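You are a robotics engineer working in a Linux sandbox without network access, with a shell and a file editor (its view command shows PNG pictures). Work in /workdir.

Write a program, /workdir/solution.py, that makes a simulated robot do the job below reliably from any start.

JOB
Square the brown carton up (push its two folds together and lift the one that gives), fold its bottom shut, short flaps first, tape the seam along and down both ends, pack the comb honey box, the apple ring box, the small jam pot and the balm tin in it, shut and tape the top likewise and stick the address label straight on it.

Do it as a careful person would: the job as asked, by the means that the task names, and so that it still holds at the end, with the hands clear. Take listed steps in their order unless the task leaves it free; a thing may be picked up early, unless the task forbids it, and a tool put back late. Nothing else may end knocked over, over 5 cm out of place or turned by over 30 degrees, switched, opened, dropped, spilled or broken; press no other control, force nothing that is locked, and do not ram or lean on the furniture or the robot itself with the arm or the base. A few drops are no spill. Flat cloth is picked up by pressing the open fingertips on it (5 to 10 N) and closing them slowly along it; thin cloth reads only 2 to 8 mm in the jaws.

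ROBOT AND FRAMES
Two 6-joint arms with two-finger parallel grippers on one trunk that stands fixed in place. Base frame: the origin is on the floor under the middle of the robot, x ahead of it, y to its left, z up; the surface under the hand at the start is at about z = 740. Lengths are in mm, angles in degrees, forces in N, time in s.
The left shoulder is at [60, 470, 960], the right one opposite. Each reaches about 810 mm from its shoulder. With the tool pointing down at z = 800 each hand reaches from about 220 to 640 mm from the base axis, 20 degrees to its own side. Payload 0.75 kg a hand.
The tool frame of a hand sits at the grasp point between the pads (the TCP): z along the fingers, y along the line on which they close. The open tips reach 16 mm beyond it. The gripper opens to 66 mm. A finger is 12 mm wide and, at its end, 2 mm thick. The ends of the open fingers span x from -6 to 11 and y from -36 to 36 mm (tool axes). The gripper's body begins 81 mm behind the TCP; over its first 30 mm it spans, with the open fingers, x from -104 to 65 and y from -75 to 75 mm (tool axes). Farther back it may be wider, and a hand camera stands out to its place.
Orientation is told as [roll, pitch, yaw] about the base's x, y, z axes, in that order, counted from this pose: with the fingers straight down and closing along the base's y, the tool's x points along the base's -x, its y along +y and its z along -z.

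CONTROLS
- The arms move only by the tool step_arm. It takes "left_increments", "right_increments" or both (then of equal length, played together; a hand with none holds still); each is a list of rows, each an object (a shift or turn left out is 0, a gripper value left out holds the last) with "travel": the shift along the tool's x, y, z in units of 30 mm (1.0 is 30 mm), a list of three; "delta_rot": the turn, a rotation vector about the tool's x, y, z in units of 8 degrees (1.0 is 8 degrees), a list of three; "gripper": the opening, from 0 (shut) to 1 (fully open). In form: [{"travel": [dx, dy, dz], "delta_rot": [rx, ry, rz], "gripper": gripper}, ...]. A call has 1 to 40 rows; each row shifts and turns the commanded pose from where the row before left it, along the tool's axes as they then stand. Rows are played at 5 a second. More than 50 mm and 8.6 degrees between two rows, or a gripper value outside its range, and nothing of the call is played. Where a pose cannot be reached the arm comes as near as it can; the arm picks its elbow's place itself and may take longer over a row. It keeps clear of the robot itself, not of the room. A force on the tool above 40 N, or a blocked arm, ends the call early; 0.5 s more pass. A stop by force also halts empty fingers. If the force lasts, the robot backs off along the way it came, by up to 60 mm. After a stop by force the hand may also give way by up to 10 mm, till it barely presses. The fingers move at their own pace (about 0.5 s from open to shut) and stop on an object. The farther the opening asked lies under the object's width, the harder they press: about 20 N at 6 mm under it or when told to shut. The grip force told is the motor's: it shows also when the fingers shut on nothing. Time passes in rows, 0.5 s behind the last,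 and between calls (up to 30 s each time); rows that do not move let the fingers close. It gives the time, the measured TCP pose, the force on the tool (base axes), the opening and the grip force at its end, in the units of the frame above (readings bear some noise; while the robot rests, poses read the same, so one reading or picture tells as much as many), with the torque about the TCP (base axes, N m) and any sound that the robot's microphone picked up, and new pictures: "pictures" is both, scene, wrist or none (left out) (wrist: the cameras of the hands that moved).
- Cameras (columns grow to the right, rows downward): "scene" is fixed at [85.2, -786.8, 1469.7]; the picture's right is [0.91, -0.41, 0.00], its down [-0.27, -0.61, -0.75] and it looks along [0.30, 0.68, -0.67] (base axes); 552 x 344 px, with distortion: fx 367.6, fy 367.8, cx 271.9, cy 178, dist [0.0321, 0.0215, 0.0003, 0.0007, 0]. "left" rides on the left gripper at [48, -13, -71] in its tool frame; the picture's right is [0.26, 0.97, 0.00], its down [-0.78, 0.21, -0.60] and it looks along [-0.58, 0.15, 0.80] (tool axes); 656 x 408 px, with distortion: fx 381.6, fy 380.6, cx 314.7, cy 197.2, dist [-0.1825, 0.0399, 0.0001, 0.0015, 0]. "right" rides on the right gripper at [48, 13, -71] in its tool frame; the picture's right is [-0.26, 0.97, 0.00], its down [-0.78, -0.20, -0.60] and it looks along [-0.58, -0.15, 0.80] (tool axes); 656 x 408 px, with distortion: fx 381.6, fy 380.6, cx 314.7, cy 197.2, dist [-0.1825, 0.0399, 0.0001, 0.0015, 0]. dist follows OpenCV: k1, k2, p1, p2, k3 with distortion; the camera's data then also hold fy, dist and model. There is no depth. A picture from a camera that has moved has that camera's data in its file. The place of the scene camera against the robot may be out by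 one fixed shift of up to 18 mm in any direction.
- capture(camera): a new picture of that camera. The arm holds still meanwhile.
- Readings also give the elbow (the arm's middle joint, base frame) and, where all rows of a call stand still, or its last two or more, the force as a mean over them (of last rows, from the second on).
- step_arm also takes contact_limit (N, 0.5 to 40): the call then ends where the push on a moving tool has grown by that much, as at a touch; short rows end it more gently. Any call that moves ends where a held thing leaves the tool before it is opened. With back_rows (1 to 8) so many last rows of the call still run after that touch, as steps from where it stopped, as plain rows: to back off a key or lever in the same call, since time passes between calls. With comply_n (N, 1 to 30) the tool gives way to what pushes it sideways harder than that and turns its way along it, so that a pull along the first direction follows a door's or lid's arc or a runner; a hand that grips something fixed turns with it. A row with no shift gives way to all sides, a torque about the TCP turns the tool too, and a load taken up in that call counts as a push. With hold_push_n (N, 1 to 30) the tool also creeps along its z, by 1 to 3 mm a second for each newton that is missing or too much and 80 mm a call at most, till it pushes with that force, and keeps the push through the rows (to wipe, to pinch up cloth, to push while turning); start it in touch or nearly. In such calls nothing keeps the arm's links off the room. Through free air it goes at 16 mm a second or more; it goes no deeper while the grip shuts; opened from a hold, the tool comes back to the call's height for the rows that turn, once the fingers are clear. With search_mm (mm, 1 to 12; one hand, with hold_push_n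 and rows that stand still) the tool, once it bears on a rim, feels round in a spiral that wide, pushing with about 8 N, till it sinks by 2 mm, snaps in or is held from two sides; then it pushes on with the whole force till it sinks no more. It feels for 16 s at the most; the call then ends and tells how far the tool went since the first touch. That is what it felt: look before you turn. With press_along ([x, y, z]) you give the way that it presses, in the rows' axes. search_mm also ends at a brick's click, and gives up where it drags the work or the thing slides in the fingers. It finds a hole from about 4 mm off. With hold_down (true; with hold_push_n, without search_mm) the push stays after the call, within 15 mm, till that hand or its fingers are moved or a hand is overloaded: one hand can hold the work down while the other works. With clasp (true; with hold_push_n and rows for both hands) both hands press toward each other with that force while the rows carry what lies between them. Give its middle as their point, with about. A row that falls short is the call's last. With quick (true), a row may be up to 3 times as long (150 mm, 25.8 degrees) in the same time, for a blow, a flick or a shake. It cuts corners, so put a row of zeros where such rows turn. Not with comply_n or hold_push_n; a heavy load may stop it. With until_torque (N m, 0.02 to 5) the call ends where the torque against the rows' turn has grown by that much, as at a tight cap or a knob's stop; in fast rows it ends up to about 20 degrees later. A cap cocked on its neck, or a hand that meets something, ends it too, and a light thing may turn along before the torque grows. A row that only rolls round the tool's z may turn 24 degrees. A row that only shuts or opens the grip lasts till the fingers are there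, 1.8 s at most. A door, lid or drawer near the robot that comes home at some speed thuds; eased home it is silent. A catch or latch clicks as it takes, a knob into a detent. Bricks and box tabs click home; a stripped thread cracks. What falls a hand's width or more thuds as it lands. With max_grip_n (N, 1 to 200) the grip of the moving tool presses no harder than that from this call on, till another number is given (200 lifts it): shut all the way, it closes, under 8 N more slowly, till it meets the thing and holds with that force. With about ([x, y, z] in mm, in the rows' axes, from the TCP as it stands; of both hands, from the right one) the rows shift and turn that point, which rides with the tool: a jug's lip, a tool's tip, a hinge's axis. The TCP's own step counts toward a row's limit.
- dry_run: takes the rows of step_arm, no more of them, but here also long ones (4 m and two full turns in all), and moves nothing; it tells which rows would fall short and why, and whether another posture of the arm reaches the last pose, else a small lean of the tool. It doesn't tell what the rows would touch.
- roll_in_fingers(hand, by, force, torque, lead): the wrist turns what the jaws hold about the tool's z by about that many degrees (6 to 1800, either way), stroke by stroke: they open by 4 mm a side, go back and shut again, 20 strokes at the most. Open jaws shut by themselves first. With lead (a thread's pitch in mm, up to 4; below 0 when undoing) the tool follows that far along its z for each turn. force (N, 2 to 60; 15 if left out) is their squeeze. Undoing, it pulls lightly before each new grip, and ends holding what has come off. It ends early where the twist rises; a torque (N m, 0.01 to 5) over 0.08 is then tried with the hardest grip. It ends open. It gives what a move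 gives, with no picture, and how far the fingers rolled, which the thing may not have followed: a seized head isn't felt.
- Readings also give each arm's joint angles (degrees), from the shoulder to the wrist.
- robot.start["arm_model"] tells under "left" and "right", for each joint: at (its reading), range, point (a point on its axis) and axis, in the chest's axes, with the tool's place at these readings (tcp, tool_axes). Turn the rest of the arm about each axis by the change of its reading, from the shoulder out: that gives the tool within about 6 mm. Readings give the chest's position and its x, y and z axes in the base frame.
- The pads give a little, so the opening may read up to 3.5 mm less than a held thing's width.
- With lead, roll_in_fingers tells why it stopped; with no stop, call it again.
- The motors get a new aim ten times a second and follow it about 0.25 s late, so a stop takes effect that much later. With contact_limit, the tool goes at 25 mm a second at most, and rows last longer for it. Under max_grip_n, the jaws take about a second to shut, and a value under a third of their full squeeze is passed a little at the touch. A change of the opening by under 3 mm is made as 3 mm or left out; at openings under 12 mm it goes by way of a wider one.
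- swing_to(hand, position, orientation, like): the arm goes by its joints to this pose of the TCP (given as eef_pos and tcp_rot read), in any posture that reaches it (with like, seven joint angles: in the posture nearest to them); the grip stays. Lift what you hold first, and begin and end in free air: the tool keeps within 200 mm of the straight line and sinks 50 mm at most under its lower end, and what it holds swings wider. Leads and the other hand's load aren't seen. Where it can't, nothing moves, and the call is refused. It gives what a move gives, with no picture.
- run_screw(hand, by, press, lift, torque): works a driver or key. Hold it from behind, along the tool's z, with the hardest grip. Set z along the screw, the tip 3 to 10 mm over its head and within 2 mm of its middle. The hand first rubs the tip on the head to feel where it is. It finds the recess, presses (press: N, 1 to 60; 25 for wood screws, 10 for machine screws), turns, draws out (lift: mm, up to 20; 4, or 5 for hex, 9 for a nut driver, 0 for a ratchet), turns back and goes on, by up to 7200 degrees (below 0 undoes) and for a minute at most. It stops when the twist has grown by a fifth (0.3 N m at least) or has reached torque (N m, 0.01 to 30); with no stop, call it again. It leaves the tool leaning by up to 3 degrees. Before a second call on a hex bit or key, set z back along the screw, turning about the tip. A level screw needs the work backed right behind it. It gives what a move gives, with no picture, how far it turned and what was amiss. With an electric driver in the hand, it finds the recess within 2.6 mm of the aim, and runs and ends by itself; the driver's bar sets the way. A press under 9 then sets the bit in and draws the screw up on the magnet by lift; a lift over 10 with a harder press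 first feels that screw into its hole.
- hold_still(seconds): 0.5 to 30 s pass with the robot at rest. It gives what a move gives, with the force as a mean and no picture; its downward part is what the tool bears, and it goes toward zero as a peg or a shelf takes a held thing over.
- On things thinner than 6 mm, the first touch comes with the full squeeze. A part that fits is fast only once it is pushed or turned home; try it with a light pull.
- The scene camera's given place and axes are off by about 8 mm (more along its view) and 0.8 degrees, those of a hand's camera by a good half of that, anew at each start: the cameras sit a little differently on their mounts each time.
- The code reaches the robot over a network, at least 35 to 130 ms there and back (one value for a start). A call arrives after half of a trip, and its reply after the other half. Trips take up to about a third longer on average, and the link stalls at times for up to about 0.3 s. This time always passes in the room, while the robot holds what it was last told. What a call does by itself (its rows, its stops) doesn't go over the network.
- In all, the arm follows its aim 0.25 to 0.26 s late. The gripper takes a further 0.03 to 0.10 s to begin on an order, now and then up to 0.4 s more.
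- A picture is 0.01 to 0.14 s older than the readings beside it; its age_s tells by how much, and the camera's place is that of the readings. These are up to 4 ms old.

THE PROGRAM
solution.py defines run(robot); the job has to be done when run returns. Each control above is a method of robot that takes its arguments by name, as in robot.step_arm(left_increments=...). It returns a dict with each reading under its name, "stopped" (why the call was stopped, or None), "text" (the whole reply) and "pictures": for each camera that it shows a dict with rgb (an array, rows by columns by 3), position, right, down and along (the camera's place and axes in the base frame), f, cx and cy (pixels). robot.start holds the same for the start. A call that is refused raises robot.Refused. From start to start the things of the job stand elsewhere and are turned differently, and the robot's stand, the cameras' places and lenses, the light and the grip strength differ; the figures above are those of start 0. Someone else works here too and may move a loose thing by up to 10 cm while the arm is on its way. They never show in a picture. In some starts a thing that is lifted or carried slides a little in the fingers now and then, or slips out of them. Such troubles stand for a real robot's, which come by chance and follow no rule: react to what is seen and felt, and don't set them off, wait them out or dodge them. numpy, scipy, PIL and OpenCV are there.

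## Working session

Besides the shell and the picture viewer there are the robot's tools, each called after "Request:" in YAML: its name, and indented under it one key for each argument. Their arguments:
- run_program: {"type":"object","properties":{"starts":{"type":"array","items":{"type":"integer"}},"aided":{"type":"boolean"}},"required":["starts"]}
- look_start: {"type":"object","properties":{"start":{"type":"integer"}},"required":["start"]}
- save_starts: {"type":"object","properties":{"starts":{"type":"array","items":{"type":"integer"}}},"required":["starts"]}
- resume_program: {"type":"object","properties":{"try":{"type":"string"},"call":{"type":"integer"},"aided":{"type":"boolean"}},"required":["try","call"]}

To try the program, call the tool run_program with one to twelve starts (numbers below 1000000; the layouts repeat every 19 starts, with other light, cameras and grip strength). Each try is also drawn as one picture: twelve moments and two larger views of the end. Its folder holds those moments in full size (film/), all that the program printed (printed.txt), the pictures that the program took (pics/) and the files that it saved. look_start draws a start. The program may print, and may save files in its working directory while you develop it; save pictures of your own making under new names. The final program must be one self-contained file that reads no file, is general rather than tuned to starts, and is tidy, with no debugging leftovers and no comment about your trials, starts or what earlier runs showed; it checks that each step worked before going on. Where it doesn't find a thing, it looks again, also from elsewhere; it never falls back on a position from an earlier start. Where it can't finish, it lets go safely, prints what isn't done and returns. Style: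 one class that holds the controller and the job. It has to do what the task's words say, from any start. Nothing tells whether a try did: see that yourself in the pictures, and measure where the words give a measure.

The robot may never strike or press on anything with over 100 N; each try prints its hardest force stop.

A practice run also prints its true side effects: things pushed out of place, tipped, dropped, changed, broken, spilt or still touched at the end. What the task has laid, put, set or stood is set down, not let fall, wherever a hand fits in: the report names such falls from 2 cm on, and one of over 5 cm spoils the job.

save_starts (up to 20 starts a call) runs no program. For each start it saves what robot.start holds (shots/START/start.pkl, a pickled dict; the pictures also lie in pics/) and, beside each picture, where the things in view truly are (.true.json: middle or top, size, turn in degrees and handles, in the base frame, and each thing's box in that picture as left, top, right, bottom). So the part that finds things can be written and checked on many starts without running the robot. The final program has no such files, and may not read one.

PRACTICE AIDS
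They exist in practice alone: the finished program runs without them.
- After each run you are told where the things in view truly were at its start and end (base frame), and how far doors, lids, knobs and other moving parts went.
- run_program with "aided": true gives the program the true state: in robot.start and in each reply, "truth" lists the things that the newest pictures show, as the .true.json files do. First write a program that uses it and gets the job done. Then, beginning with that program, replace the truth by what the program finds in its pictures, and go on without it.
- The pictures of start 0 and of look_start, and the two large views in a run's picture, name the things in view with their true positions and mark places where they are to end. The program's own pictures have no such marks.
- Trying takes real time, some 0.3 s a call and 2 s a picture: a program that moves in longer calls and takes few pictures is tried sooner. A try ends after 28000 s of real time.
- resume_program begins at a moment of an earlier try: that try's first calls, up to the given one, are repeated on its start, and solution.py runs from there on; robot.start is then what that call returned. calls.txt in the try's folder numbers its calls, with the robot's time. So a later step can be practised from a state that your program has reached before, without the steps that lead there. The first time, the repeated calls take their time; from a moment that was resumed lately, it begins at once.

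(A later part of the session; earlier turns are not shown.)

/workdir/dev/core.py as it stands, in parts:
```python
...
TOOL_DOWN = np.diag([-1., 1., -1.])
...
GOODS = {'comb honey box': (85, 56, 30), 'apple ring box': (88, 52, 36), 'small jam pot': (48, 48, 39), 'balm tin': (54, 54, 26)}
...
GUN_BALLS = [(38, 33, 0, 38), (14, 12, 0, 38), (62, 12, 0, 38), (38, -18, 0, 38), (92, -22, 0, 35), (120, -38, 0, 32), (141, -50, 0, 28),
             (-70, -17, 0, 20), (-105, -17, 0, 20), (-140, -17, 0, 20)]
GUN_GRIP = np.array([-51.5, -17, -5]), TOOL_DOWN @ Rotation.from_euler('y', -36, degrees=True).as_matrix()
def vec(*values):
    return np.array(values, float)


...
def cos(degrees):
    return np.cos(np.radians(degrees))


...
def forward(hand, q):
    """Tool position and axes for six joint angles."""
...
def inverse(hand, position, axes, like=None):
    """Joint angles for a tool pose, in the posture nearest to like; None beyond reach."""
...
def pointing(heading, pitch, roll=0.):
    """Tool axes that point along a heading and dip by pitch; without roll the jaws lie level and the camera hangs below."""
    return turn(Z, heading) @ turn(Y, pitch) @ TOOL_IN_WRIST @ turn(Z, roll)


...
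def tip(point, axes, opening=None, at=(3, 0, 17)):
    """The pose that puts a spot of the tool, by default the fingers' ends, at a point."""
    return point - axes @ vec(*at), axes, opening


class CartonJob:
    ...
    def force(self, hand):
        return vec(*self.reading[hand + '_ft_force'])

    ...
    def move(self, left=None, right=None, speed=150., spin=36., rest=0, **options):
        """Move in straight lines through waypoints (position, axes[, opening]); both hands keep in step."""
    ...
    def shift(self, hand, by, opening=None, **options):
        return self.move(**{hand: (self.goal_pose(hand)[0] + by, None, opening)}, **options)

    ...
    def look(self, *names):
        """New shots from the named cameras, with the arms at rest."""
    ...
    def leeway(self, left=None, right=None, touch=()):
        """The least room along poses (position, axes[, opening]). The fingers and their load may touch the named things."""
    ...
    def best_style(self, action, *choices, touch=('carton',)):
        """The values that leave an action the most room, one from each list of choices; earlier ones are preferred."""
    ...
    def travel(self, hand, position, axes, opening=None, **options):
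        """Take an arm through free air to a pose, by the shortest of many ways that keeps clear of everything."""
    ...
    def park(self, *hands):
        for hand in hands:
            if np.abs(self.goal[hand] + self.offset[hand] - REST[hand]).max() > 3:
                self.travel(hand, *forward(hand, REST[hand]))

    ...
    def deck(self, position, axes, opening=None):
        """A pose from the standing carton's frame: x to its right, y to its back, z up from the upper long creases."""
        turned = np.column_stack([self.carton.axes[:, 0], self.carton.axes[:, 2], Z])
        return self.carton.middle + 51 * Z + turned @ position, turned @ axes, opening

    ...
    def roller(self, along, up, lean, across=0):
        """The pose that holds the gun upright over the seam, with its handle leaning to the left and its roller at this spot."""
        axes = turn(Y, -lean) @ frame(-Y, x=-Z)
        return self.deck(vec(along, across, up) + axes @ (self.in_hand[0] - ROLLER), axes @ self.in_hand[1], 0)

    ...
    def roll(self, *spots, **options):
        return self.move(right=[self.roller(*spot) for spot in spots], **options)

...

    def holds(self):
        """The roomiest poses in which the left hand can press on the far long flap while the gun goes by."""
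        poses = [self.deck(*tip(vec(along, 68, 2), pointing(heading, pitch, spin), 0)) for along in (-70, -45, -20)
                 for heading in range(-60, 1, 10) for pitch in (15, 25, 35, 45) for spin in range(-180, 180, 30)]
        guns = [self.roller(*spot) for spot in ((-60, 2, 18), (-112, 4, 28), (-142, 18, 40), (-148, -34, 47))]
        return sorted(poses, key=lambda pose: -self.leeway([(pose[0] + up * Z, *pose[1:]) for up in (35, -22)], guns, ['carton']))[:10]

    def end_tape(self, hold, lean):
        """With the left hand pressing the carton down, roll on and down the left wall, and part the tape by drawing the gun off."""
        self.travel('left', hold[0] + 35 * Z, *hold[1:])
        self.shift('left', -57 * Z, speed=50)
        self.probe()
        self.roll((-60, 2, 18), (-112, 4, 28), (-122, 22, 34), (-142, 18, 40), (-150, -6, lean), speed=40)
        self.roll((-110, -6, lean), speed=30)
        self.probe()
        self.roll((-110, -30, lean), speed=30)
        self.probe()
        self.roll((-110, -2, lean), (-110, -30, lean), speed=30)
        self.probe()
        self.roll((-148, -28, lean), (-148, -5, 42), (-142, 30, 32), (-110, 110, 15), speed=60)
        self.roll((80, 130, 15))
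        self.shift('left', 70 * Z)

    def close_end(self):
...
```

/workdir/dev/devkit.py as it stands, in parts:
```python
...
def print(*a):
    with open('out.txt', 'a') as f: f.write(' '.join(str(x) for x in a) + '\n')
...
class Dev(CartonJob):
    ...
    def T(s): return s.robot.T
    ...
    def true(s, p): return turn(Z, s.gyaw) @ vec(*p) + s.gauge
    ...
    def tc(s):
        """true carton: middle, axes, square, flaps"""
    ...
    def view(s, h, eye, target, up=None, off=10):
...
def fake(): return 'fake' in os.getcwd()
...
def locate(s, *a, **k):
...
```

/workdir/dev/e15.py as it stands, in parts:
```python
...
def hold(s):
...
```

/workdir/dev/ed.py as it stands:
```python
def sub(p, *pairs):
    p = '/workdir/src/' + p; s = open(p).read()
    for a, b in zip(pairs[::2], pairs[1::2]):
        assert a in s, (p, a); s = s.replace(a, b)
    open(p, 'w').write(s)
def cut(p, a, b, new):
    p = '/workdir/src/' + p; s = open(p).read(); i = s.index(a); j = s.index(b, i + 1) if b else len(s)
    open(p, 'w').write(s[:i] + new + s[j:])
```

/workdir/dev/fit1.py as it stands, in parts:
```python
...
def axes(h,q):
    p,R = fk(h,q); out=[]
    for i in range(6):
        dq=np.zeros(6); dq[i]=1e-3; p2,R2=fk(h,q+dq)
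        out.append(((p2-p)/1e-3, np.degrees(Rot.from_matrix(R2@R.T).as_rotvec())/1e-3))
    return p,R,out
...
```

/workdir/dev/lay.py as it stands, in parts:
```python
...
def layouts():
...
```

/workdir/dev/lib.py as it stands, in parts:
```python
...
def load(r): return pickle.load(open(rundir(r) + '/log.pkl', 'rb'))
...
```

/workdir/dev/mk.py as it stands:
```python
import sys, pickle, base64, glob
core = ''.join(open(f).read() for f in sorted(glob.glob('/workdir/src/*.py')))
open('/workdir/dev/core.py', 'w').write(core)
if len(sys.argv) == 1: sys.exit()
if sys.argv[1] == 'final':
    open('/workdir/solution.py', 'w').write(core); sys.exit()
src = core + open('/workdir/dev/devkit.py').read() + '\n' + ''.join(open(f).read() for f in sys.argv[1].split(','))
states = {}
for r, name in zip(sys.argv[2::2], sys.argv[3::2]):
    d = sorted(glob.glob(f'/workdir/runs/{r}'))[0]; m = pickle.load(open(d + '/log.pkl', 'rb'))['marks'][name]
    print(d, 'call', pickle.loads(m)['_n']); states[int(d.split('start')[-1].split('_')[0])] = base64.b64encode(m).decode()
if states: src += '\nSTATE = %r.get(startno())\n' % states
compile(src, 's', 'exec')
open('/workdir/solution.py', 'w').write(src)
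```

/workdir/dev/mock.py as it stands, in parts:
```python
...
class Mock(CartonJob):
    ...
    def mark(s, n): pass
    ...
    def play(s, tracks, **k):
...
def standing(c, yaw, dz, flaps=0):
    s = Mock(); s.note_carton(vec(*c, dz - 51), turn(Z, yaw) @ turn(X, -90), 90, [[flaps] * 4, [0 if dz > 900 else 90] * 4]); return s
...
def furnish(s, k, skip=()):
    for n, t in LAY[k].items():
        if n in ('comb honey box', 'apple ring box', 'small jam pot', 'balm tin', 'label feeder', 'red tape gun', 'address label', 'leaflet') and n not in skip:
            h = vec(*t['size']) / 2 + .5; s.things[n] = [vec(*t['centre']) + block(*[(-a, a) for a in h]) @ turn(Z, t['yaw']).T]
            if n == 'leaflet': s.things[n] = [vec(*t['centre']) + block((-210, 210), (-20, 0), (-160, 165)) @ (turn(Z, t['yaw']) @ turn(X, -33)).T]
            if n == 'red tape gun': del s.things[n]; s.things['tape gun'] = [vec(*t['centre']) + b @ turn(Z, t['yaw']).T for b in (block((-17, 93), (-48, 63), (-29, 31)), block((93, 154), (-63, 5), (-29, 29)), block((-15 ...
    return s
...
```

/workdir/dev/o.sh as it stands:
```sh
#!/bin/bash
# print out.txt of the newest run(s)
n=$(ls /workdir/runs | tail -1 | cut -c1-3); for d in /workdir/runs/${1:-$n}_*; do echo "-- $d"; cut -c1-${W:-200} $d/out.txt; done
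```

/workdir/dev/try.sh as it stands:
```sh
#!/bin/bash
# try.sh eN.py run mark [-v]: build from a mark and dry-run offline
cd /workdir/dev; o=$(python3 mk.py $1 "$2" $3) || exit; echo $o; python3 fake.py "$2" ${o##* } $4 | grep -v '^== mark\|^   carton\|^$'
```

View /workdir/v/a.png

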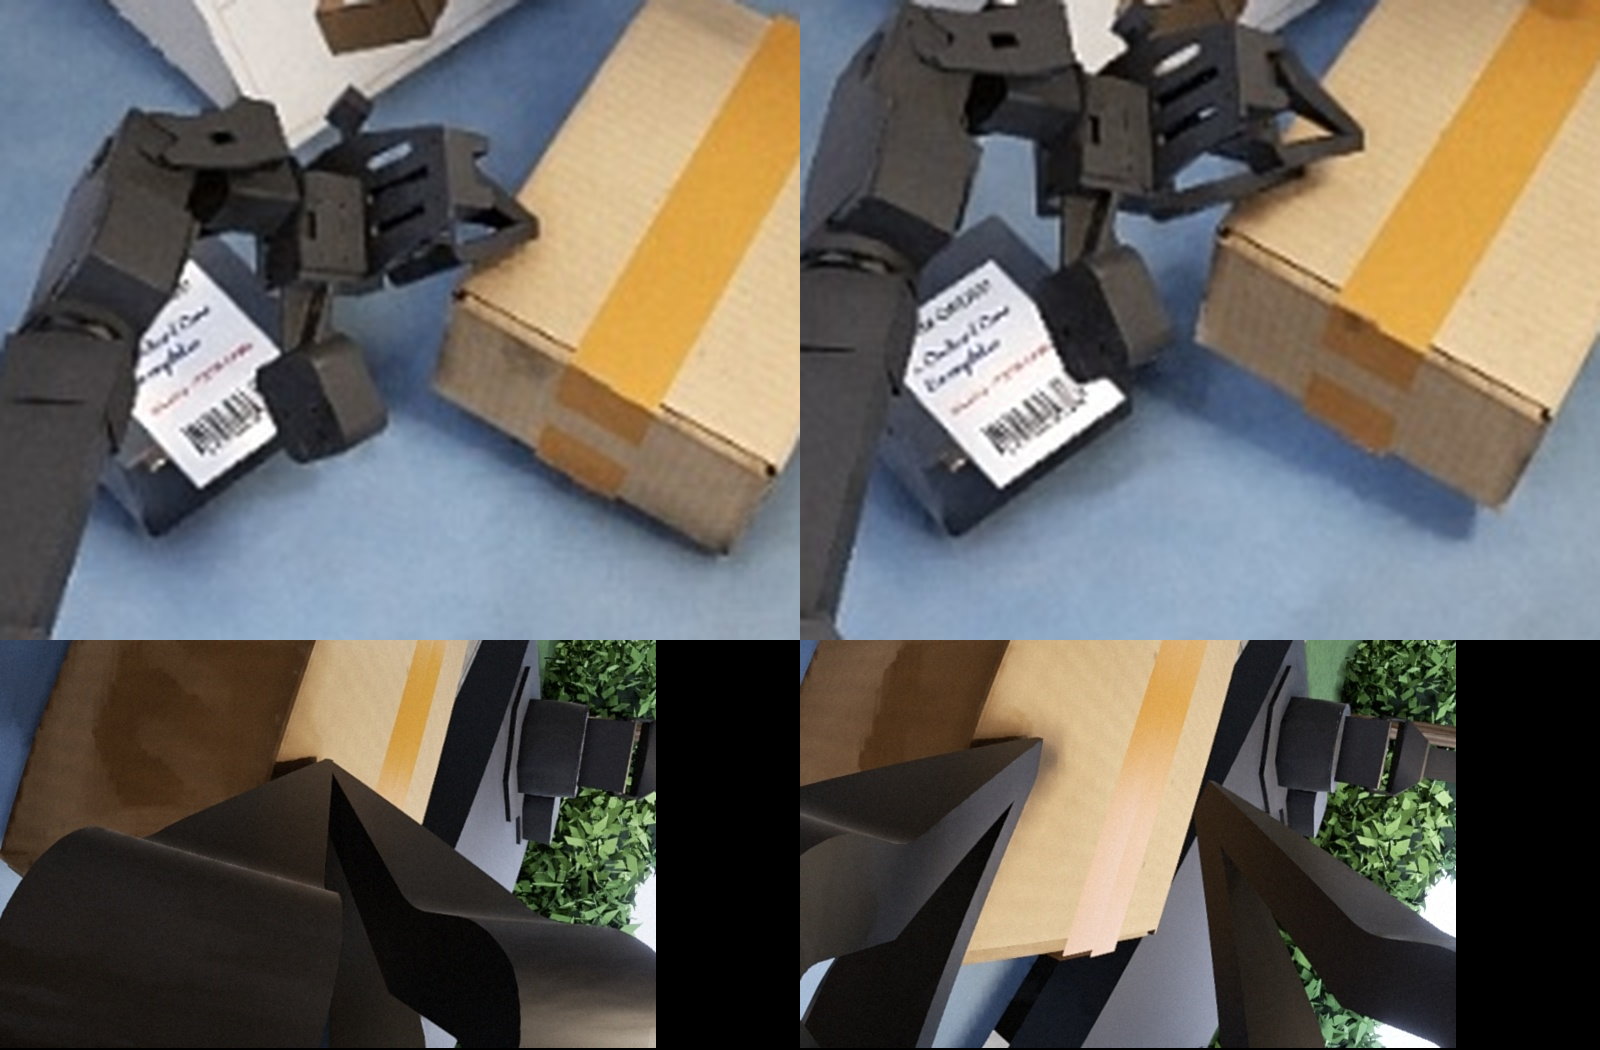

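```bash
cd /workdir/dev; W=260 ./o.sh 037 | grep -n "STOP" ; cat > e29.py <<'EOF'
def exp(s):
    s.show = ''; s.quiet = True; s.park('right'); s.locate()
    for pitch, spin, op, presses in ((30, 0, 30, (22, 34)), (40, 180, 30, (22, 34)), (30, 0, 0, (22, 34)), (26, 15, 0, (14, 22, 30)), (35, -150, 0, (8, 14, 20, 26))):
        pose = s.deck(*tip(vec(-70, 60, 2), pointing(-20, pitch, spin), op, (8 if abs(spin) < 90 else -2, 0, 17)))
        try: s.travel('left', pose[0] + 35 * Z, *pose[1:])
        except RuntimeError as e: print(e); continue
        for press in presses:
            s.shift('left', -(35 + press) * Z, speed=50); s.reading.update(s.robot.hold_still(seconds=4)); s.shift('left', s.carton.axes[:, 0] * 8, speed=20); s.shift('left', s.carton.axes[:, 0] * -8, speed=20)
            F = s.force('left'); e = s.pose('left')[0] - pose[0]; s.shift('left', (35 + press) * Z, speed=30); s.look('scene'); m = s.tc()[0]
            print(pitch, spin, op, press, 'F', F, 'e', e, 'carton', m.round())
            if m[2] > 795 and not fake(): return
EOF
./try.sh e29.py 049_start18 end | tail -3
```

```text
12:#20 60s L[251 -96 774] e[0 1 -1] F[0 -3 0] g50 R[459 -495 773] e[0 0 0] F[-1 0 0] g50 STOP ched as far as the arm can: row 1 (row 1: the arm would meet the robot's body; short by 6.0 mm and 0.0 degrees
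13:#24 63s L[252 -99 772] e[0 -1 0] F[2 -5 0] g50 R[457 -489 770] e[0 0 0] F[-3 1 0] g50 C[355 -298 747] y-63 t0 W2 b[l0 r-0 f0 b0] STOP ched as far as the arm can: row 2 (row 2: the arm would meet the robot's body; short by 4.0 mm and 0.0 degrees
14:#27 66s L[253 -102 772] e[0 -2 1] F[2 -8 0] g50 R[457 -486 770] e[0 0 0] F[-3 -1 0] g50 C[355 -298 747] y-63 t0 W2 b[l0 r-0 f0 b0] STOP ched as far as the arm can: row 1 (row 1: the arm would meet the robot's body; short by 5.0 mm and 0.0 degrees
15:#30 68s L[253 -102 772] e[0 0 0] F[-2 4 0] g50 R[456 -483 776] e[0 0 0] F[-3 0 -2] g50 C[355 -298 747] y-63 t0 W2 b[l0 r-0 f0 b0] STOP ched as far as the arm can: row 1 (row 1: the arm would meet the robot's body; short by 4.0 mm and 0.0 degrees
44:#22 63s L[360 -64 756] e[0 0 1] F[2 -1 0] g50 R[352 -495 758] e[0 0 0] F[-4 -1 -1] g50 C[354 -281 746] y-91 t0 W2 b[l0 r-0 f0 b0] STOP stopped in row 8 (left hand): the force on the tool passed its limit at 40 N (the readings are from after the 
35 -150 0 14 F [  6.1 -10.5  -0.3] e [ 1.1 -0.5 -2.6] carton [ 381. -190.  792.]
35 -150 0 20 F [  6.1 -10.5  -0.3] e [ 1.1 -0.6 -8.6] carton [ 381. -190.  792.]
35 -150 0 26 F [  6.1 -10.5  -0.3] e [  1.2  -0.6 -14.6] carton [ 381. -190.  792.]
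```

Request:
resume_program:
  try: "049_start18"
  call: 346
  aided: true

```text
start 18: the program ran to its end; ended at 1041 s after 85 calls; force stops 1, the hardest at 40 N; side effects: none; picture: runs/051_start18/film.png
truly, at the start (base frame, mm): brown carton middle [358.0, -195.0, 742.0], turned -90.0 degrees; comb honey box middle [299.0, 5.0, 755.0], turned -4.0 degrees; brown carton inside top [313.0, -195.0, 828.0], turned -90.0 degrees; apple ring box middle [407.0, 37.0, 758.0], turned -71.0 degrees; small jam pot middle [415.0, 214.0, 759.0], turned 76.0 degrees; balm tin middle [308.0, 152.0, 753.0], turned 162.0 degrees; address label middle [503.0, 50.0, 815.0], turned -90.0 degrees; label feeder middle [529.0, 50.0, 777.0], turned -90.0 degrees; brown carton left wall middle [358.0, -160.0, 749.0], turned to 2.0 degrees (shut 90.0, open 0.0); brown carton back wall middle [358.0, -365.0, 752.0], turned to 178.0 degrees (shut 90.0, open 0.0); brown carton left bottom flap middle [268.0, -160.0, 749.0], turned to 0.0 degrees (shut 90.0, open 0.0); brown carton front bottom flap middle [264.0, -195.0, 742.0], turned to 0.0 degrees (shut 90.0, open 0.0); brown carton back bottom flap middle [264.0, -365.0, 752.0], turned to 0.0 degrees (shut 90.0, open 0.0); brown carton left top flap middle [448.0, -160.0, 749.0], turned to 0.0 degrees (shut 90.0, open 0.0); brown carton front top flap middle [452.0, -195.0, 742.0], turned to 0.0 degrees (shut 90.0, open 0.0); brown carton back top flap middle [452.0, -365.0, 752.0], turned to 0.0 degrees (shut 90.0, open 0.0)
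truly, at the end (base frame, mm): brown carton middle [462.0, -146.0, 792.0], turned -65.0 degrees; address label middle [503.0, 50.0, 815.0], turned -90.0 degrees; brown carton left top flap middle [349.0, -111.0, 839.0], turned to 89.8 degrees (shut 90.0, open 0.0); brown carton front top flap middle [423.0, -165.0, 843.0], turned to 90.0 degrees (shut 90.0, open 0.0); brown carton left wall middle [332.0, -71.0, 792.0], turned to 91.0 degrees (shut 90.0, open 0.0); brown carton back top flap middle [343.0, -199.0, 843.0], turned to 89.9 degrees (shut 90.0, open 0.0); brown carton right top flap middle [417.0, -253.0, 839.0], turned to 89.8 degrees (shut 90.0, open 0.0); brown carton back wall middle [304.0, -217.0, 792.0], turned to 89.0 degrees (shut 90.0, open 0.0); label feeder middle [529.0, 50.0, 777.0], turned -90.0 degrees; brown carton right wall middle [434.0, -292.0, 792.0], turned to 91.0 degrees (shut 90.0, open 0.0); leaflet middle [737.0, -300.0, 873.0], turned -90.0 degrees
truly, parts that move: brown carton left wall turns from 90 (shut) to 0 (open) degrees: 2 at the start, 2 to 91 on the way, 91 at the end; brown carton back wall turns from 90 (shut) to 0 (open) degrees: 178 at the start, 89 to 178 on the way, 89 at the end; brown carton left bottom flap turns from 90 (shut) to 0 (open) degrees: 0 at the start, 0 to 0 on the way, 0 at the end; brown carton front bottom flap turns from 90 (shut) to 0 (open) degrees: 0 at the start, 0 to 0 on the way, 0 at the end; brown carton back bottom flap turns from 90 (shut) to 0 (open) degrees: 0 at the start, 0 to 0 on the way, 0 at the end; brown carton left top flap turns from 90 (shut) to 0 (open) degrees: 0 at the start, 0 to 90 on the way, 89.8 at the end; brown carton front top flap turns from 90 (shut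) to 0 (open) degrees: 0 at the start, 0 to 90.2 on the way, 90 at the end; brown carton back top flap turns from 90 (shut) to 0 (open) degrees: 0 at the start, 0 to 90.2 on the way, 89.9 at the end
```

```bash
cd /workdir/dev; ./o.sh | grep -v '^#'
```

```text
-- /workdir/runs/051_start18
   carton [ 378. -184.  792.] yaw -65.3 sq 89.0 flaps(f r b l) [[90, 90, 90, 90], [90, 90, 90, 90]]
30 0 30 22 F [ 5.3 -8.1  2.8] e [ 4.8 -4.3 -1. ] carton [ 378. -184.  792.]
30 0 30 34 F [ 5.4 -6.9  6.2] e [ 4.9 -8.8 -1.5] carton [ 378. -184.  792.]
40 180 30 22 F [ 6.5 -8.6  2.4] e [-0.2 -6.4 -1.1] carton [ 378. -184.  792.]
40 180 30 34 F [ 5.7 -8.5  7.6] e [ 3.1 -8.1 -1.7] carton [ 378. -184.  792.]
30 0 0 22 F [ 5.5 -7.9  2.6] e [ 4.2 -3.8 -1.4] carton [ 378. -184.  792.]
30 0 0 34 F [ 5.5 -8.   7.1] e [ 4.3 -7.4 -1.7] carton [ 378. -184.  792.]
26 15 0 14 F [ 5.9 -8.3 -0.2] e [ 1.8 -3.4 -0.8] carton [ 378. -184.  792.]
26 15 0 22 F [ 6.  -8.   2.1] e [ 3.1 -5.  -0.9] carton [ 378. -184.  792.]
26 15 0 30 F [ 5.3 -9.4  3.7] e [ 3.3 -5.4 -1.1] carton [ 378. -184.  792.]
35 -150 0 8 F [ 7.7 -8.1 -1.9] e [-1.9 -3.3 -1.1] carton [ 378. -184.  792.]
35 -150 0 14 F [ 7.2 -9.2 -0.7] e [-0.2 -4.  -1.4] carton [ 379. -184.  792.]
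35 -150 0 20 F [ 6.5 -9.7  2. ] e [ 1.1 -5.6 -1.2] carton [ 379. -184.  792.]
35 -150 0 26 F [ 6.7 -7.9  3.4] e [ 2.6 -7.  -1.2] carton [ 379. -184.  792.]
```

```bash
cd /workdir/dev; W=170 ./o.sh | grep STOP; cat > z.py <<'EOF'
import pickle, glob, numpy as np
from core import *
np.set_printoptions(precision=1, suppress=True, linewidth=200)
for r,ns,top in (('038',range(80,94),929),('048',list(range(292,299))+list(range(312,324)),846),('049',range(317,331),846),('051',range(346,440),846)):
    D=pickle.load(open(f'/workdir/runs/{r}_start18/log.pkl','rb')); last=None
    for l in D['log']:
        if l['n'] in ns:
            R=l['rep']; p=vec(*R['left_eef_pos']); A=Rotation.from_euler('xyz',R['left_tcp_rot'],degrees=True).as_matrix()@TOOL_DOWN
            q=inverse('left',p,A,vec(*R['left_joint angles'])[[0,1,3,4,5,6]]); p,A=forward('left',q+D['offset']['left']); w=R['left_grip_width']/2
            c=p+np.array([(x,y,17) for x in (-2,8) for y in (-w-1.8,w+1.8)])@A.T; z=c[:,2].min()-top
            if z<3 and (last is None or abs(z-last)>.25): print(r,l['n'],round(z,1),c[c[:,2].argmin()].round(),'Fz',R['left_ft_force'][2],'up in tool',A[2].round(2).tolist())
            last=z
EOF
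python3 z.py
```

```text
038 80 -1.4 [ 388. -157.  928.] Fz 14.2 up in tool [-0.89, -0.0, -0.46]
048 292 -1.7 [ 303. -138.  844.] Fz 2.1 up in tool [-0.88, 0.25, -0.41]
048 294 -2.0 [ 303. -138.  844.] Fz 2.8 up in tool [-0.88, 0.25, -0.41]
048 316 -3.3 [ 414. -114.  843.] Fz 13.7 up in tool [-0.43, -0.72, -0.55]
048 318 -4.1 [ 414. -114.  842.] Fz 15.7 up in tool [-0.42, -0.72, -0.55]
049 319 -3.5 [ 413. -113.  843.] Fz 15.3 up in tool [0.43, 0.72, -0.55]
049 320 -4.1 [ 413. -113.  842.] Fz 16.0 up in tool [0.43, 0.72, -0.55]
051 350 -1.8 [ 392. -101.  844.] Fz 13.4 up in tool [-0.88, 0.01, -0.47]Traceback (most recent call last):
  File "/workdir/dev/z.py", line 8, in <module>
    R=l['rep']; p=vec(*R['left_eef_pos']); A=Rotation.from_euler('xyz',R['left_tcp_rot'],degrees=True).as_matrix()@TOOL_DOWN
                       ~^^^^^^^^^^^^^^^^
KeyError: 'left_eef_pos'
```

```bash
cd /workdir/dev; cat t32.py; cat > x.py <<'EOF'
from ed import *
cut('i_tape.py', '    def holds', '    def end_tape', '''    def holds(self):
        """The roomiest poses in which the left hand can press on the far long flap while the gun goes by.

        The jaws stay about level, since a fingertip that lies on its side digs into the card.
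        """
        poses = [self.deck(*tip(vec(along, 68, 2), pointing(heading, pitch, flip + roll), 0, (3 + 5 * cos(flip), 0, 17))) for along in (-70, -45, -20, 5)
                 for heading in range(-70, 1, 10) for pitch in (20, 28, 36, 45) for flip in (0, 180) for roll in (0, -25, 25)]
        guns = [self.roller(*spot) for spot in ((-60, 2, 18), (-112, 4, 28), (-142, 18, 40), (-148, -34, 47))]
        return sorted(poses, key=lambda pose: -self.leeway([(pose[0] + up * Z, *pose[1:]) for up in (35, -20)], guns, ['carton']))[:10]

''')
sub('i_tape.py', "self.shift('left', -57 * Z, speed=50)", "self.shift('left', -55 * Z, speed=40)",
 """        self.roll((80, 130, 15))
        self.shift('left', 70 * Z)
""", """        self.roll((80, 130, 15))
        self.shift('left', 70 * Z - 25 * hold[1][:, 2], speed=50)
""")
EOF
python3 x.py; python3 mk.py; cat > t39.py <<'EOF'
from mock import *
from multiprocessing import Pool
def f(a):
    k,dz=a; o=[]
    for c,yaw in (((375,-203),-68),((390,-215),-73),((360,-190),-63),((390,-190),-68),((360,-215),-68)):
        s=standing(c,yaw,dz,90); furnish(s,k,skip=['red tape gun']+(list(GOODS) if dz<900 else [])); s.load['right'] = [(*(vec(*ball[:3]) - GUN_GRIP[0]) @ GUN_GRIP[1], ball[3]) for ball in GUN_BALLS]
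        s.move(right=s.roller(0,2,15)) if 0 else s.play({'right':[(inverse('right',*s.roller(0,2,15)[:2]),0)]})
        H=s.holds(); r,st=s.best_style(s.end_tape,H,(47,44,50)); D=s.deck(vec(0,0,0),np.eye(3)); A=D[1].T@st[0][1]
        o.append(f'{r:.0f}({(D[1].T@(st[0][0]-D[0]))[0]:.0f},p{np.degrees(np.arcsin(-A[2,2])):.0f},x{A[2,0]:.1f})')
    return f'{k} {dz} '+' '.join(o)
with Pool(2) as p: print('\n'.join(p.map(f,[(k,844) for k in range(19)]+[(k,927) for k in (0,5,18)])))
EOF
OMP_NUM_THREADS=1 python3 t39.py
```

```text
from mock import *
from multiprocessing import Pool
Mock.probe=Mock.locate=Mock.take_gun=Mock.put_gun_back=lambda s:None
def one(a):
    c,yaw,dz=a; out=[]
    s=furnish(standing(c,yaw,dz),18,list(GOODS)+['red tape gun'] if dz<900 else ['red tape gun']); s.in_hand=None
    def perform(action,*ch):
        if 'tape' in action.__name__: s.in_hand=GUN_GRIP; s.load['right'] = [(*(vec(*ball[:3]) - GUN_GRIP[0]) @ GUN_GRIP[1], ball[3]) for ball in GUN_BALLS]
        r,st=s.best_style(action,*ch); out.append(f'{action.__name__[:5]} {r:.0f} {st if action.__name__[0]!="e" else [((st[0][0]-s.carton.middle)@s.carton.axes[:,0]).round(), np.degrees(np.arcsin(-st[0][1][2,2])).round(), st[1]]}'.replace(', ',','))
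        if r>-99: action(*st)
    s.perform=perform; t=time.time(); s.close_end()
    return f'{a} {time.time()-t:.0f}s '+' | '.join(out).replace('np.float64','')
for l in Pool(2).map(one,[(c,yaw,dz) for dz in (927,844) for c,yaw in eval(sys.argv[1])]): print(l)multiprocessing.pool.RemoteTraceback: 
"""
Traceback (most recent call last):
  File "/workdir/dev/t39.py", line 8, in f
    H=s.holds(); r,st=s.best_style(s.end_tape,H,(47,44,50)); D=s.deck(vec(0,0,0),np.eye(3)); A=D[1].T@st[0][1]
                      ~~~~~~~~~~~~^^^^^^^^^^^^^^^^^^^^^^^^^
  File "/workdir/dev/core.py", line 716, in best_style
    picks = min((picks[:index] + (pick,) + picks[index + 1:] for pick in range(len(choices[index]))), key=cost)
  File "/workdir/dev/core.py", line 711, in cost
    known[picks] = self.rehearse(action, [row[pick] for row, pick in zip(choices, picks)], touch)
                   ~~~~~~~~~~~~~^^^^^^^^^^^^^^^^^^^^^^^^^^^^^^^^^^^^^^^^^^^^^^^^^^^^^^^^^^^^^^^^^
  File "/workdir/dev/core.py", line 700, in rehearse
    getattr(twin, action.__name__)(*style)
    ~~~~~~~~~~~~~~~~~~~~~~~~~~~~~~^^^^^^^^
  File "/workdir/dev/core.py", line 995, in end_tape
    self.probe()
    ^^^^^^^^^^
AttributeError: 'Mock' object has no attribute 'probe'. Did you mean: 'pose'?
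"""

The above exception was the direct cause of the following exception:

Traceback (most recent call last):
  File "/workdir/dev/t39.py", line 11, in <module>
    with Pool(2) as p: print('\n'.join(p.map(f,[(k,844) for k in range(19)]+[(k,927) for k in (0,5,18)])))
                                       ~~~~~^^^^^^^^^^^^^^^^^^^^^^^^^^^^^^^^^^^^^^^^^^^^^^^^^^^^^^^^^^^^
AttributeError: 'Mock' object has no attribute 'probe'
```

```bash
cd /workdir/dev; sed -i '/self.probe()/d' ../src/i_tape.py; python3 mk.py; OMP_NUM_THREADS=1 python3 t39.py; python3 - <<'EOF'
from lay import layouts
for k,L in sorted(layouts().items()):
    g=lambda n: (str([round(x) for x in L[n]['centre'][:2]]).replace(' ','')+f"{L[n]['yaw']:.0f}") if n in L else '-'
    print(k,*[f'{n[:4]}{g(n)}' for n in ('brown carton','label feeder','address label','red tape gun','leaflet','comb honey box','apple ring box','small jam pot','balm tin')])
EOF
```

```text
0 844 4(-79,p28,x-0.9) -3(-81,p36,x0.7) 13(-79,p28,x-0.9) 3(-79,p28,x-0.9) 6(-81,p20,x-0.9)
1 844 10(-83,p28,x0.8) 2(-85,p20,x0.9) 16(-84,p20,x0.9) 10(-83,p28,x0.8) 11(-83,p28,x0.8)
2 844 5(-58,p28,x0.8) -1(-83,p28,x0.8) 13(-79,p28,x-0.9) 6(-81,p20,x-0.9) 9(-81,p36,x0.7)
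3 844 7(-83,p20,x0.9) -2(-83,p20,x0.9) 14(-84,p20,x0.9) 6(-81,p20,x-0.9) 7(-83,p20,x0.9)
4 844 10(-83,p28,x0.8) 2(-85,p20,x0.9) 16(-84,p20,x0.9) 10(-83,p28,x0.8) 11(-83,p28,x0.8)
5 844 5(-58,p28,x0.8) -1(-83,p28,x0.8) 13(-79,p28,x-0.9) 6(-81,p20,x-0.9) 9(-81,p36,x0.7)
6 844 6(-81,p20,x-0.9) -3(-81,p36,x0.7) 13(-79,p28,x-0.9) 3(-79,p28,x-0.9) 6(-81,p20,x-0.9)
7 844 10(-83,p28,x0.8) 2(-85,p20,x0.9) 16(-84,p20,x0.9) 10(-83,p28,x0.8) 11(-83,p28,x0.8)
8 844 10(-83,p28,x0.8) 2(-85,p20,x0.9) 16(-84,p20,x0.9) 10(-83,p28,x0.8) 11(-83,p28,x0.8)
9 844 5(-58,p28,x0.8) -1(-83,p28,x0.8) 13(-79,p28,x-0.9) 6(-81,p20,x-0.9) 9(-81,p36,x0.7)
10 844 10(-83,p28,x0.8) 2(-85,p20,x0.9) 16(-84,p20,x0.9) 10(-83,p28,x0.8) 11(-83,p28,x0.8)
11 844 10(-83,p28,x0.8) 2(-85,p20,x0.9) 16(-84,p20,x0.9) 10(-83,p28,x0.8) 11(-83,p28,x0.8)
12 844 10(-83,p28,x0.8) 1(-85,p20,x0.9) 16(-84,p20,x0.9) 7(-81,p36,x0.7) 11(-83,p28,x0.8)
13 844 10(-83,p28,x0.8) 2(-85,p20,x0.9) 16(-84,p20,x0.9) 10(-83,p28,x0.8) 11(-83,p28,x0.8)
14 844 6(-81,p20,x-0.9) -1(-81,p36,x0.7) 13(-79,p28,x-0.9) 3(-79,p28,x-0.9) 6(-81,p20,x-0.9)
15 844 9(-81,p36,x0.7) -2(-81,p20,x-0.9) 16(-84,p20,x0.9) 7(-83,p20,x0.9) 11(-83,p28,x0.8)
16 844 10(-83,p28,x0.8) 2(-85,p20,x0.9) 16(-84,p20,x0.9) 10(-83,p28,x0.8) 11(-83,p28,x0.8)
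17 844 4(-79,p28,x-0.9) -3(-81,p36,x0.7) 13(-79,p28,x-0.9) 4(-81,p28,x-0.8) 6(-81,p20,x-0.9)
18 844 4(-79,p28,x-0.9) -3(-81,p36,x0.7) 13(-79,p28,x-0.9) 3(-79,p28,x-0.9) 6(-81,p20,x-0.9)
0 927 9(-84,p20,x0.9) 7(-84,p20,x0.9) 6(-80,p20,x-0.9) 9(-84,p20,x0.9) 9(-84,p20,x0.9)
5 927 9(-84,p20,x0.9) 7(-84,p20,x0.9) 6(-80,p20,x-0.9) 9(-84,p20,x0.9) 9(-84,p20,x0.9)
18 927 9(-84,p20,x0.9) 7(-84,p20,x0.9) 6(-80,p20,x-0.9) 9(-84,p20,x0.9) 9(-84,p20,x0.9)
0 brow[358,-195]-90 labe[529,50]-90 addr[503,50]-90 red [392,-626]10 leaf- comb[294,-3]-97 appl[444,189]153 smal[253,130]-90 balm[337,169]-168
1 brow[384,-203]-56 labe[564,150]-61 addr[541,137]-61 red [485,-576]9 leaf- comb[293,64]-79 appl[407,52]-104 smal[423,242]70 balm[315,192]165
2 brow[347,-190]-105 labe[529,100]-90 addr[503,100]-90 red [372,-594]0 leaf[690,-326]-94 comb[372,44]-25 appl[443,258]139 smal[284,171]-126 balm[526,-35]-96
3 brow[294,-265]-94 labe[556,12]-90 addr[530,12]-90 red [402,-678]12 leaf[686,-302]-96 comb[256,-34]-109 appl[384,16]-4 smal[450,108]-10 balm[256,122]-121
4 brow[353,-30]-80 labe[594,190]-88 addr[568,189]-88 red [418,-436]15 leaf[726,-243]-85 comb[284,190]-106 appl[388,170]-43 smal[535,312]150 balm[410,352]-178
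5 brow[358,-145]-90 labe[529,100]-90 addr[503,100]-90 red [392,-576]10 leaf[737,-250]-90 comb[253,70]-87 appl[380,79]174 smal[292,238]8 balm[435,207]-171
6 brow[360,-194]-96 labe[529,58]-61 addr[506,46]-61 red [415,-664]1 leaf[678,-307]-94 comb[378,58]-106 appl[258,269]93 smal[231,-19]-93 balm[225,62]27
7 brow[470,-139]-98 labe[681,134]-121 addr[659,148]-121 red [529,-510]0 leaf- comb[339,100]-120 appl[471,123]76 smal[416,277]4 balm[597,286]-86
8 brow[375,-170]-70 labe[594,98]-68 addr[570,88]-68 red [511,-505]5 leaf- comb[359,90]-89 appl[442,56]-71 smal[336,205]107 balm[434,209]89
9 brow[358,-145]-90 labe[529,100]-90 addr[503,100]-90 red [392,-576]10 leaf- comb[360,163]179 appl[274,66]-8 smal[397,267]163 balm[474,223]88
10 brow[446,-108]-95 labe[548,161]-78 addr[523,155]-78 red [374,-497]5 leaf- comb[247,149]-67 appl[388,98]-163 smal[265,49]26 balm[372,335]168
11 brow[331,-119]-93 labe[493,250]-83 addr[467,247]-83 red [380,-512]-6 leaf- comb[267,84]-123 appl[427,95]-17 smal[333,320]168 balm[305,187]92
12 brow[303,-156]-94 labe[589,54]-92 addr[563,55]-92 red [360,-529]10 leaf[688,-284]-105 comb[311,61]-167 appl[408,187]83 smal[246,231]-7 balm[557,188]94
13 brow[358,-45]-90 labe[529,200]-90 addr[503,200]-90 red [392,-476]10 leaf- comb[356,192]-37 appl[335,368]-105 smal[264,253]-7 balm[489,321]-103
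14 brow[321,-221]-62 labe[516,76]-86 addr[490,75]-86 red [354,-590]14 leaf[727,-230]-94 comb[276,1]-122 appl[246,182]151 smal[367,118]-156 balm[451,234]2
15 brow[408,-195]-90 labe- addr[553,50]-90 red - leaf- comb[303,20]-87 appl[431,-2]57 smal[301,192]-91 balm[433,98]64
16 brow[313,-171]-65 labe[551,160]-89 addr[525,159]-89 red - leaf[658,-254]-92 comb[233,55]-85 appl[361,55]-58 smal[253,255]-74 balm[235,157]151
17 brow[316,-241]-61 labe[539,15]-109 addr[514,23]-109 red - leaf[704,-297]-92 comb[268,29]-77 appl[372,75]63 smal[285,141]-8 balm[500,156]-61
18 brow[358,-195]-90 labe[529,50]-90 addr[503,50]-90 red [392,-626]10 leaf[737,-300]-90 comb[299,5]-4 appl[407,37]-71 smal[415,214]76 balm[308,152]162
```

```bash
cd /workdir; python3 - <<'EOF'
import json,glob
for f in sorted(glob.glob('shots/0/pics/*.true.json'))+sorted(glob.glob('start0/pics/*.true.json')):
    for t in json.load(open(f)) if isinstance(json.load(open(f)),list) else json.load(open(f)).get('things',[]):
        if 'label' in t['name'] or 'goal' in t['name'] or 'inside' in t['name']: print(f[-22:],t)
EOF
ls shots/0 shots/0/pics start0/pics; cd dev; cat lib.py rect.py top.py
```

```text
ics/000_left.true.json {'name': 'brown carton inside', 'top': [313.0, -195.0, 828.0], 'size': [228.0, 158.0], 'yaw': -90.0}
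ics/000_left.true.json {'name': 'address label', 'centre': [503.0, 50.0, 815.0], 'size': [76.0, 114.0, 0.0], 'yaw': -90.0, 'tilt': 0, 'foot_top_z': [814.0, 816.0], 'box': [159, 125, 256, 243]}
cs/000_right.true.json {'name': 'brown carton inside', 'top': [313.0, -195.0, 828.0], 'size': [228.0, 158.0], 'yaw': -90.0}
cs/000_right.true.json {'name': 'address label', 'centre': [503.0, 50.0, 815.0], 'size': [76.0, 114.0, 0.0], 'yaw': -90.0, 'tilt': 0, 'foot_top_z': [814.0, 816.0], 'box': [617, 113, 671, 150]}
cs/000_scene.true.json {'name': 'brown carton inside', 'top': [313.0, -195.0, 828.0], 'size': [228.0, 158.0], 'yaw': -90.0}
cs/000_scene.true.json {'name': 'address label', 'centre': [503.0, 50.0, 815.0], 'size': [76.0, 114.0, 0.0], 'yaw': -90.0, 'tilt': 0, 'foot_top_z': [814.0, 816.0], 'box': [260, 127, 305, 149]}
shots/0:
pics
start.pkl

shots/0/pics:
000_left.json
000_left.png
000_left.true.json
000_right.json
000_right.png
000_right.true.json
000_scene.json
000_scene.png
000_scene.true.json

start0/pics:
000_left.json
000_left.png
000_right.json
000_right.png
000_scene.json
000_scene.png
from core import *
import pickle, glob, sys, time
np.set_printoptions(precision=1, suppress=True, linewidth=220)
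def rundir(r): return sorted(glob.glob(f'/workdir/runs/{r}'))[-1]
def load(r): return pickle.load(open(rundir(r) + '/log.pkl', 'rb'))
def RPY(*a): return Rotation.from_euler('xyz', a, degrees=True).as_matrix() @ TOOL_DOWN
def offline(r, mark=None, calibrated=True, ns=None):
    D = load(r); s = CartonJob.__new__(CartonJob); s.mount = D['mount']; s.balance = D.get('balance') or {h: np.ones(3) for h in HANDS + ('scene',)}
    if mark: s.__dict__.update(pickle.loads(D['marks'][mark]))
    s.offset = D['offset'] if calibrated else {h: np.zeros(6) for h in HANDS}
    s.mount_error = D['mount_error'] if calibrated else {h: np.zeros(6) for h in HANDS + ('scene',)}
    shots = []
    for x in D['shots']:
        if ns is not None and x['n'] not in ns: continue
        if 'args' not in x:
            x['args'] = (x['name'], dict(rgb=x['rgb'], f=x['focal'][0], fy=x['focal'][1], cx=x['middle'][0], cy=x['middle'][1], dist=x['dist'], position=x['given'][0], right=x['given'][1][:, 0], down=x['given'][1][:, 1], along=x['given'][1][:, 2]), x['joints'], x['openings'])
        sh = s.develop(*x['args']); sh.n = x['n']; sh.T = x['T']; shots.append(sh)
    return s, shots, D
def save(im, f='m'): cv2.imwrite(f'/workdir/v/{f}.png', np.clip(im, 0, 255).astype(np.uint8)[..., ::-1] if im.ndim == 3 else np.clip(im, 0, 255).astype(np.uint8))
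def tile(ims, cols, scale=1.):
    ims = [cv2.resize(i, None, fx=scale, fy=scale, interpolation=cv2.INTER_AREA if scale < 1 else cv2.INTER_CUBIC) for i in ims]
    H = max(i.shape[0] for i in ims); W = max(i.shape[1] for i in ims); o = np.zeros((H * -(-len(ims) // cols), W * cols, 3), np.uint8)
    for j, i in enumerate(ims): o[j // cols * H:j // cols * H + i.shape[0], j % cols * W:j % cols * W + i.shape[1]] = i if i.ndim == 3 else i[..., None]
    return o
def rq(rep, h):
    r = vec(*rep[h + '_joint angles'])[[0, 1, 3, 4, 5, 6]]; return inverse(h, vec(*rep[h + '_eef_pos']), RPY(*rep[h + '_tcp_rot']), r)
def draw(s, sh, solids, col=(255, 0, 255)):
    im = sh.rgb.clip(0, 255).astype(np.uint8).copy()
    if hasattr(sh, 'seen'): im[~sh.seen] //= 2
    for so in solids:
        cs, _ = cv2.findContours(s.outline(sh, [so]), cv2.RETR_EXTERNAL, cv2.CHAIN_APPROX_SIMPLE); cv2.drawContours(im, cs, -1, col, 1)
    cv2.putText(im, f'{sh.n} {sh.name}', (5, 20), 0, .7, (255, 255, 0), 2); return im
from lib import *
def rect(s, sh, origin, a, b, ra, rb, step=.5):
    A, B = np.meshgrid(np.arange(*ra, step), np.arange(*rb, step)[::-1]); P = origin + A[..., None] * a + B[..., None] * b
    im = s.sample(sh.rgb, s.project(sh, P)); im = (255 * (im / 255).clip(0, 1) ** .7).astype(np.uint8)
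    for v in range(-200, 201, 20):
        if ra[0] < v < ra[1]: x = int((v - ra[0]) / step); im[:6 if v else 16, x] = (255, 0, 0)
        if rb[0] < v < rb[1]: y = int((rb[1] - v) / step); im[y, :6 if v else 16] = (255, 0, 0)
    return im
def faces(s, shots, c):
    u, w = c.axes[:, 0], c.axes[:, 2]; o = c.middle + 53 * Z; ims = []
    for sh in shots:
        if sh.eye[2] > o[2] + 30: ims.append(rect(s, sh, o, u, w, (-140, 140), (-100, 100), .7))
        for sg in (-1, 1):
            if sg * (sh.eye - o) @ u > 150: ims.append(rect(s, sh, o + sg * 124 * u, w * sg, Z, (-140, 140), (-130, 20), .7))
    return ims
if __name__ == '__main__':
    s, shots, D = offline(sys.argv[1], sys.argv[2], ns=[int(x) for x in sys.argv[3:]])
    s.carton.middle = s.carton.middle + vec(-5, -2, 0)
    save(tile(faces(s, shots, s.carton), 3))
from lib import *
def mosaic(s, shots):
    xs, ys = np.arange(900, 50, -4.), np.arange(600, -1000, -4.); grid = np.stack(np.meshgrid(xs, ys, [TABLE], indexing='ij'), axis=-1)[:, :, 0]
    acc = 0; wt = 1e-12
    for sh in shots:
        px = s.project(sh, grid); w = s.sample(sh.seen, px) * ((grid - sh.eye) @ sh.axes[:, 2] > 50) * ((sh.eye[2] - TABLE) / np.linalg.norm(grid - sh.eye, axis=2)) ** 12
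        acc = acc + w[..., None] * s.sample(sh.rgb, px); wt = wt + w
    im = np.ascontiguousarray((acc / wt[..., None]).clip(0, 255).astype(np.uint8))
    for x in (200, 400, 600): cv2.line(im, (0, (900 - x) // 4), (399, (900 - x) // 4), (255, 255, 255), 1)
    cv2.line(im, (150, 0), (150, 212), (255, 255, 255)); return im
if __name__ == '__main__':
    ims = []
    for k in (0, 1, 2, 3, 4, 6, 7, 8, 9):
        s, shots, D = offline(f'009_start{k}'); s.calibrate(shots); im = mosaic(s, shots); cv2.putText(im, str(k), (3, 14), 0, .5, (255, 255, 0)); ims.append(im)
    save(tile(ims, 3))
```

```bash
cd /workdir/dev; cat > e29.py <<'EOF'
def exp(s):
    s.show = ''; s.quiet = True; s.park('right', 'left'); s.locate()
    s.view('left', vec(360, 60, 900), vec(480, 50, 800)); s.view('left', vec(440, 190, 860), vec(480, 50, 800)); s.view('left', vec(470, 70, 980), vec(510, 50, 815)); s.park('left')
    s.view('right', vec(540, -400, 960), vec(715, -400, 840)); s.park('right'); s.locate(); s.mark('lab')
EOF
./try.sh e29.py 049_start18 end -v | tail -8
```

```text
/workdir/runs/049_start18 call 346
#349 858s L[330 203 1100] e[-2 4 3] F[6 -10 0] g66 R[380 -353 1132] e[-2 -1 7] F[-1 0 3] g66
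#351 862s L[433 53 846] e[0 -2 -9] F[6 -10 0] g66
#353 866s L[463 110 848] e[-2 0 9] F[6 -10 0] g66
#355 871s L[477 62 885] e[-1 4 -10] F[6 -10 0] g66
#358 879s R[620 -403 914] e[2 -1 -8] F[-1 0 3] g66
#360 883s L[325 205 1099] e[-6 6 2] F[6 -10 0] g66 R[378 -354 1127] e[-4 -1 2] F[-1 0 3] g66
```

```bash
cd /workdir/dev; sed -i "s/vec(360, 60, 900)/vec(320, 60, 905)/; s/vec(440, 190, 860)/vec(440, 250, 880)/; s/vec(470, 70, 980)/vec(470, 70, 1000)/; s/vec(540, -400, 960)/vec(510, -380, 980)/" e29.py; ./try.sh e29.py 049_start18 end -v | tail -6
```

```text
#349 858s L[330 203 1100] e[-2 4 3] F[6 -10 0] g66 R[380 -353 1132] e[-2 -1 7] F[-1 0 3] g66
#351 862s L[398 53 861] e[0 -2 -8] F[6 -10 0] g66
#353 866s L[456 168 868] e[-3 0 8] F[6 -10 0] g66
#355 871s L[474 62 904] e[-1 3 -10] F[6 -10 0] g66
#358 879s R[590 -391 936] e[3 -2 -7] F[-1 0 3] g66
#360 883s L[325 205 1099] e[-6 6 2] F[6 -10 0] g66 R[379 -352 1130] e[-3 1 5] F[-1 0 3] g66
```

Request:
resume_program:
  try: "049_start18"
  call: 346
  aided: true

```text
start 18: the program ran to its end; ended at 884 s after 14 calls; force stops 0; side effects: none; picture: runs/052_start18/film.png
truly, at the start (base frame, mm): brown carton middle [358.0, -195.0, 742.0], turned -90.0 degrees; comb honey box middle [299.0, 5.0, 755.0], turned -4.0 degrees; brown carton inside top [313.0, -195.0, 828.0], turned -90.0 degrees; apple ring box middle [407.0, 37.0, 758.0], turned -71.0 degrees; small jam pot middle [415.0, 214.0, 759.0], turned 76.0 degrees; balm tin middle [308.0, 152.0, 753.0], turned 162.0 degrees; address label middle [503.0, 50.0, 815.0], turned -90.0 degrees; label feeder middle [529.0, 50.0, 777.0], turned -90.0 degrees; brown carton left wall middle [358.0, -160.0, 749.0], turned to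 2.0 degrees (shut 90.0, open 0.0); brown carton back wall middle [358.0, -365.0, 752.0], turned to 178.0 degrees (shut 90.0, open 0.0); brown carton left bottom flap middle [268.0, -160.0, 749.0], turned to 0.0 degrees (shut 90.0, open 0.0); brown carton front bottom flap middle [264.0, -195.0, 742.0], turned to 0.0 degrees (shut 90.0, open 0.0); brown carton back bottom flap middle [264.0, -365.0, 752.0], turned to 0.0 degrees (shut 90.0, open 0.0); brown carton left top flap middle [448.0, -160.0, 749.0], turned to 0.0 degrees (shut 90.0, open 0.0); brown carton front top flap middle [452.0, -195.0, 742.0], turned to 0.0 degrees (shut 90.0, open 0.0); brown carton back top flap middle [452.0, -365.0, 752.0], turned to 0.0 degrees (shut 90.0, open 0.0)
truly, at the end (base frame, mm): brown carton middle [462.0, -146.0, 792.0], turned -65.0 degrees; address label middle [503.0, 50.0, 815.0], turned -90.0 degrees; brown carton right top flap middle [417.0, -252.0, 839.0], turned to 89.9 degrees (shut 90.0, open 0.0); brown carton back top flap middle [343.0, -198.0, 843.0], turned to 90.2 degrees (shut 90.0, open 0.0); brown carton front top flap middle [423.0, -164.0, 843.0], turned to 90.2 degrees (shut 90.0, open 0.0); brown carton right wall middle [434.0, -292.0, 792.0], turned to 91.0 degrees (shut 90.0, open 0.0); brown carton back wall middle [303.0, -216.0, 792.0], turned to 89.0 degrees (shut 90.0, open 0.0); brown carton left top flap middle [349.0, -110.0, 839.0], turned to 89.9 degrees (shut 90.0, open 0.0); label feeder middle [529.0, 50.0, 777.0], turned -90.0 degrees; brown carton left wall middle [331.0, -71.0, 792.0], turned to 91.0 degrees (shut 90.0, open 0.0)
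truly, parts that move: brown carton left wall turns from 90 (shut) to 0 (open) degrees: 2 at the start, 2 to 91 on the way, 91 at the end; brown carton back wall turns from 90 (shut) to 0 (open) degrees: 178 at the start, 89 to 178 on the way, 89 at the end; brown carton left bottom flap turns from 90 (shut) to 0 (open) degrees: 0 at the start, 0 to 0 on the way, 0 at the end; brown carton front bottom flap turns from 90 (shut) to 0 (open) degrees: 0 at the start, 0 to 90 on the way, 90 at the end; brown carton back bottom flap turns from 90 (shut) to 0 (open) degrees: 0 at the start, 0 to 90 on the way, 90 at the end; brown carton left top flap turns from 90 (shut) to 0 (open) degrees: 0 at the start, 0 to 89.9 on the way, 89.9 at the end; brown carton front top flap turns from 90 (shut) to 0 (open) degrees: 0 at the start, 0 to 90.2 on the way, 90.2 at the end; brown carton back top flap turns from 90 (shut) to 0 (open) degrees: 0 at the start, 0 to 90.2 on the way, 90.2 at the end
```

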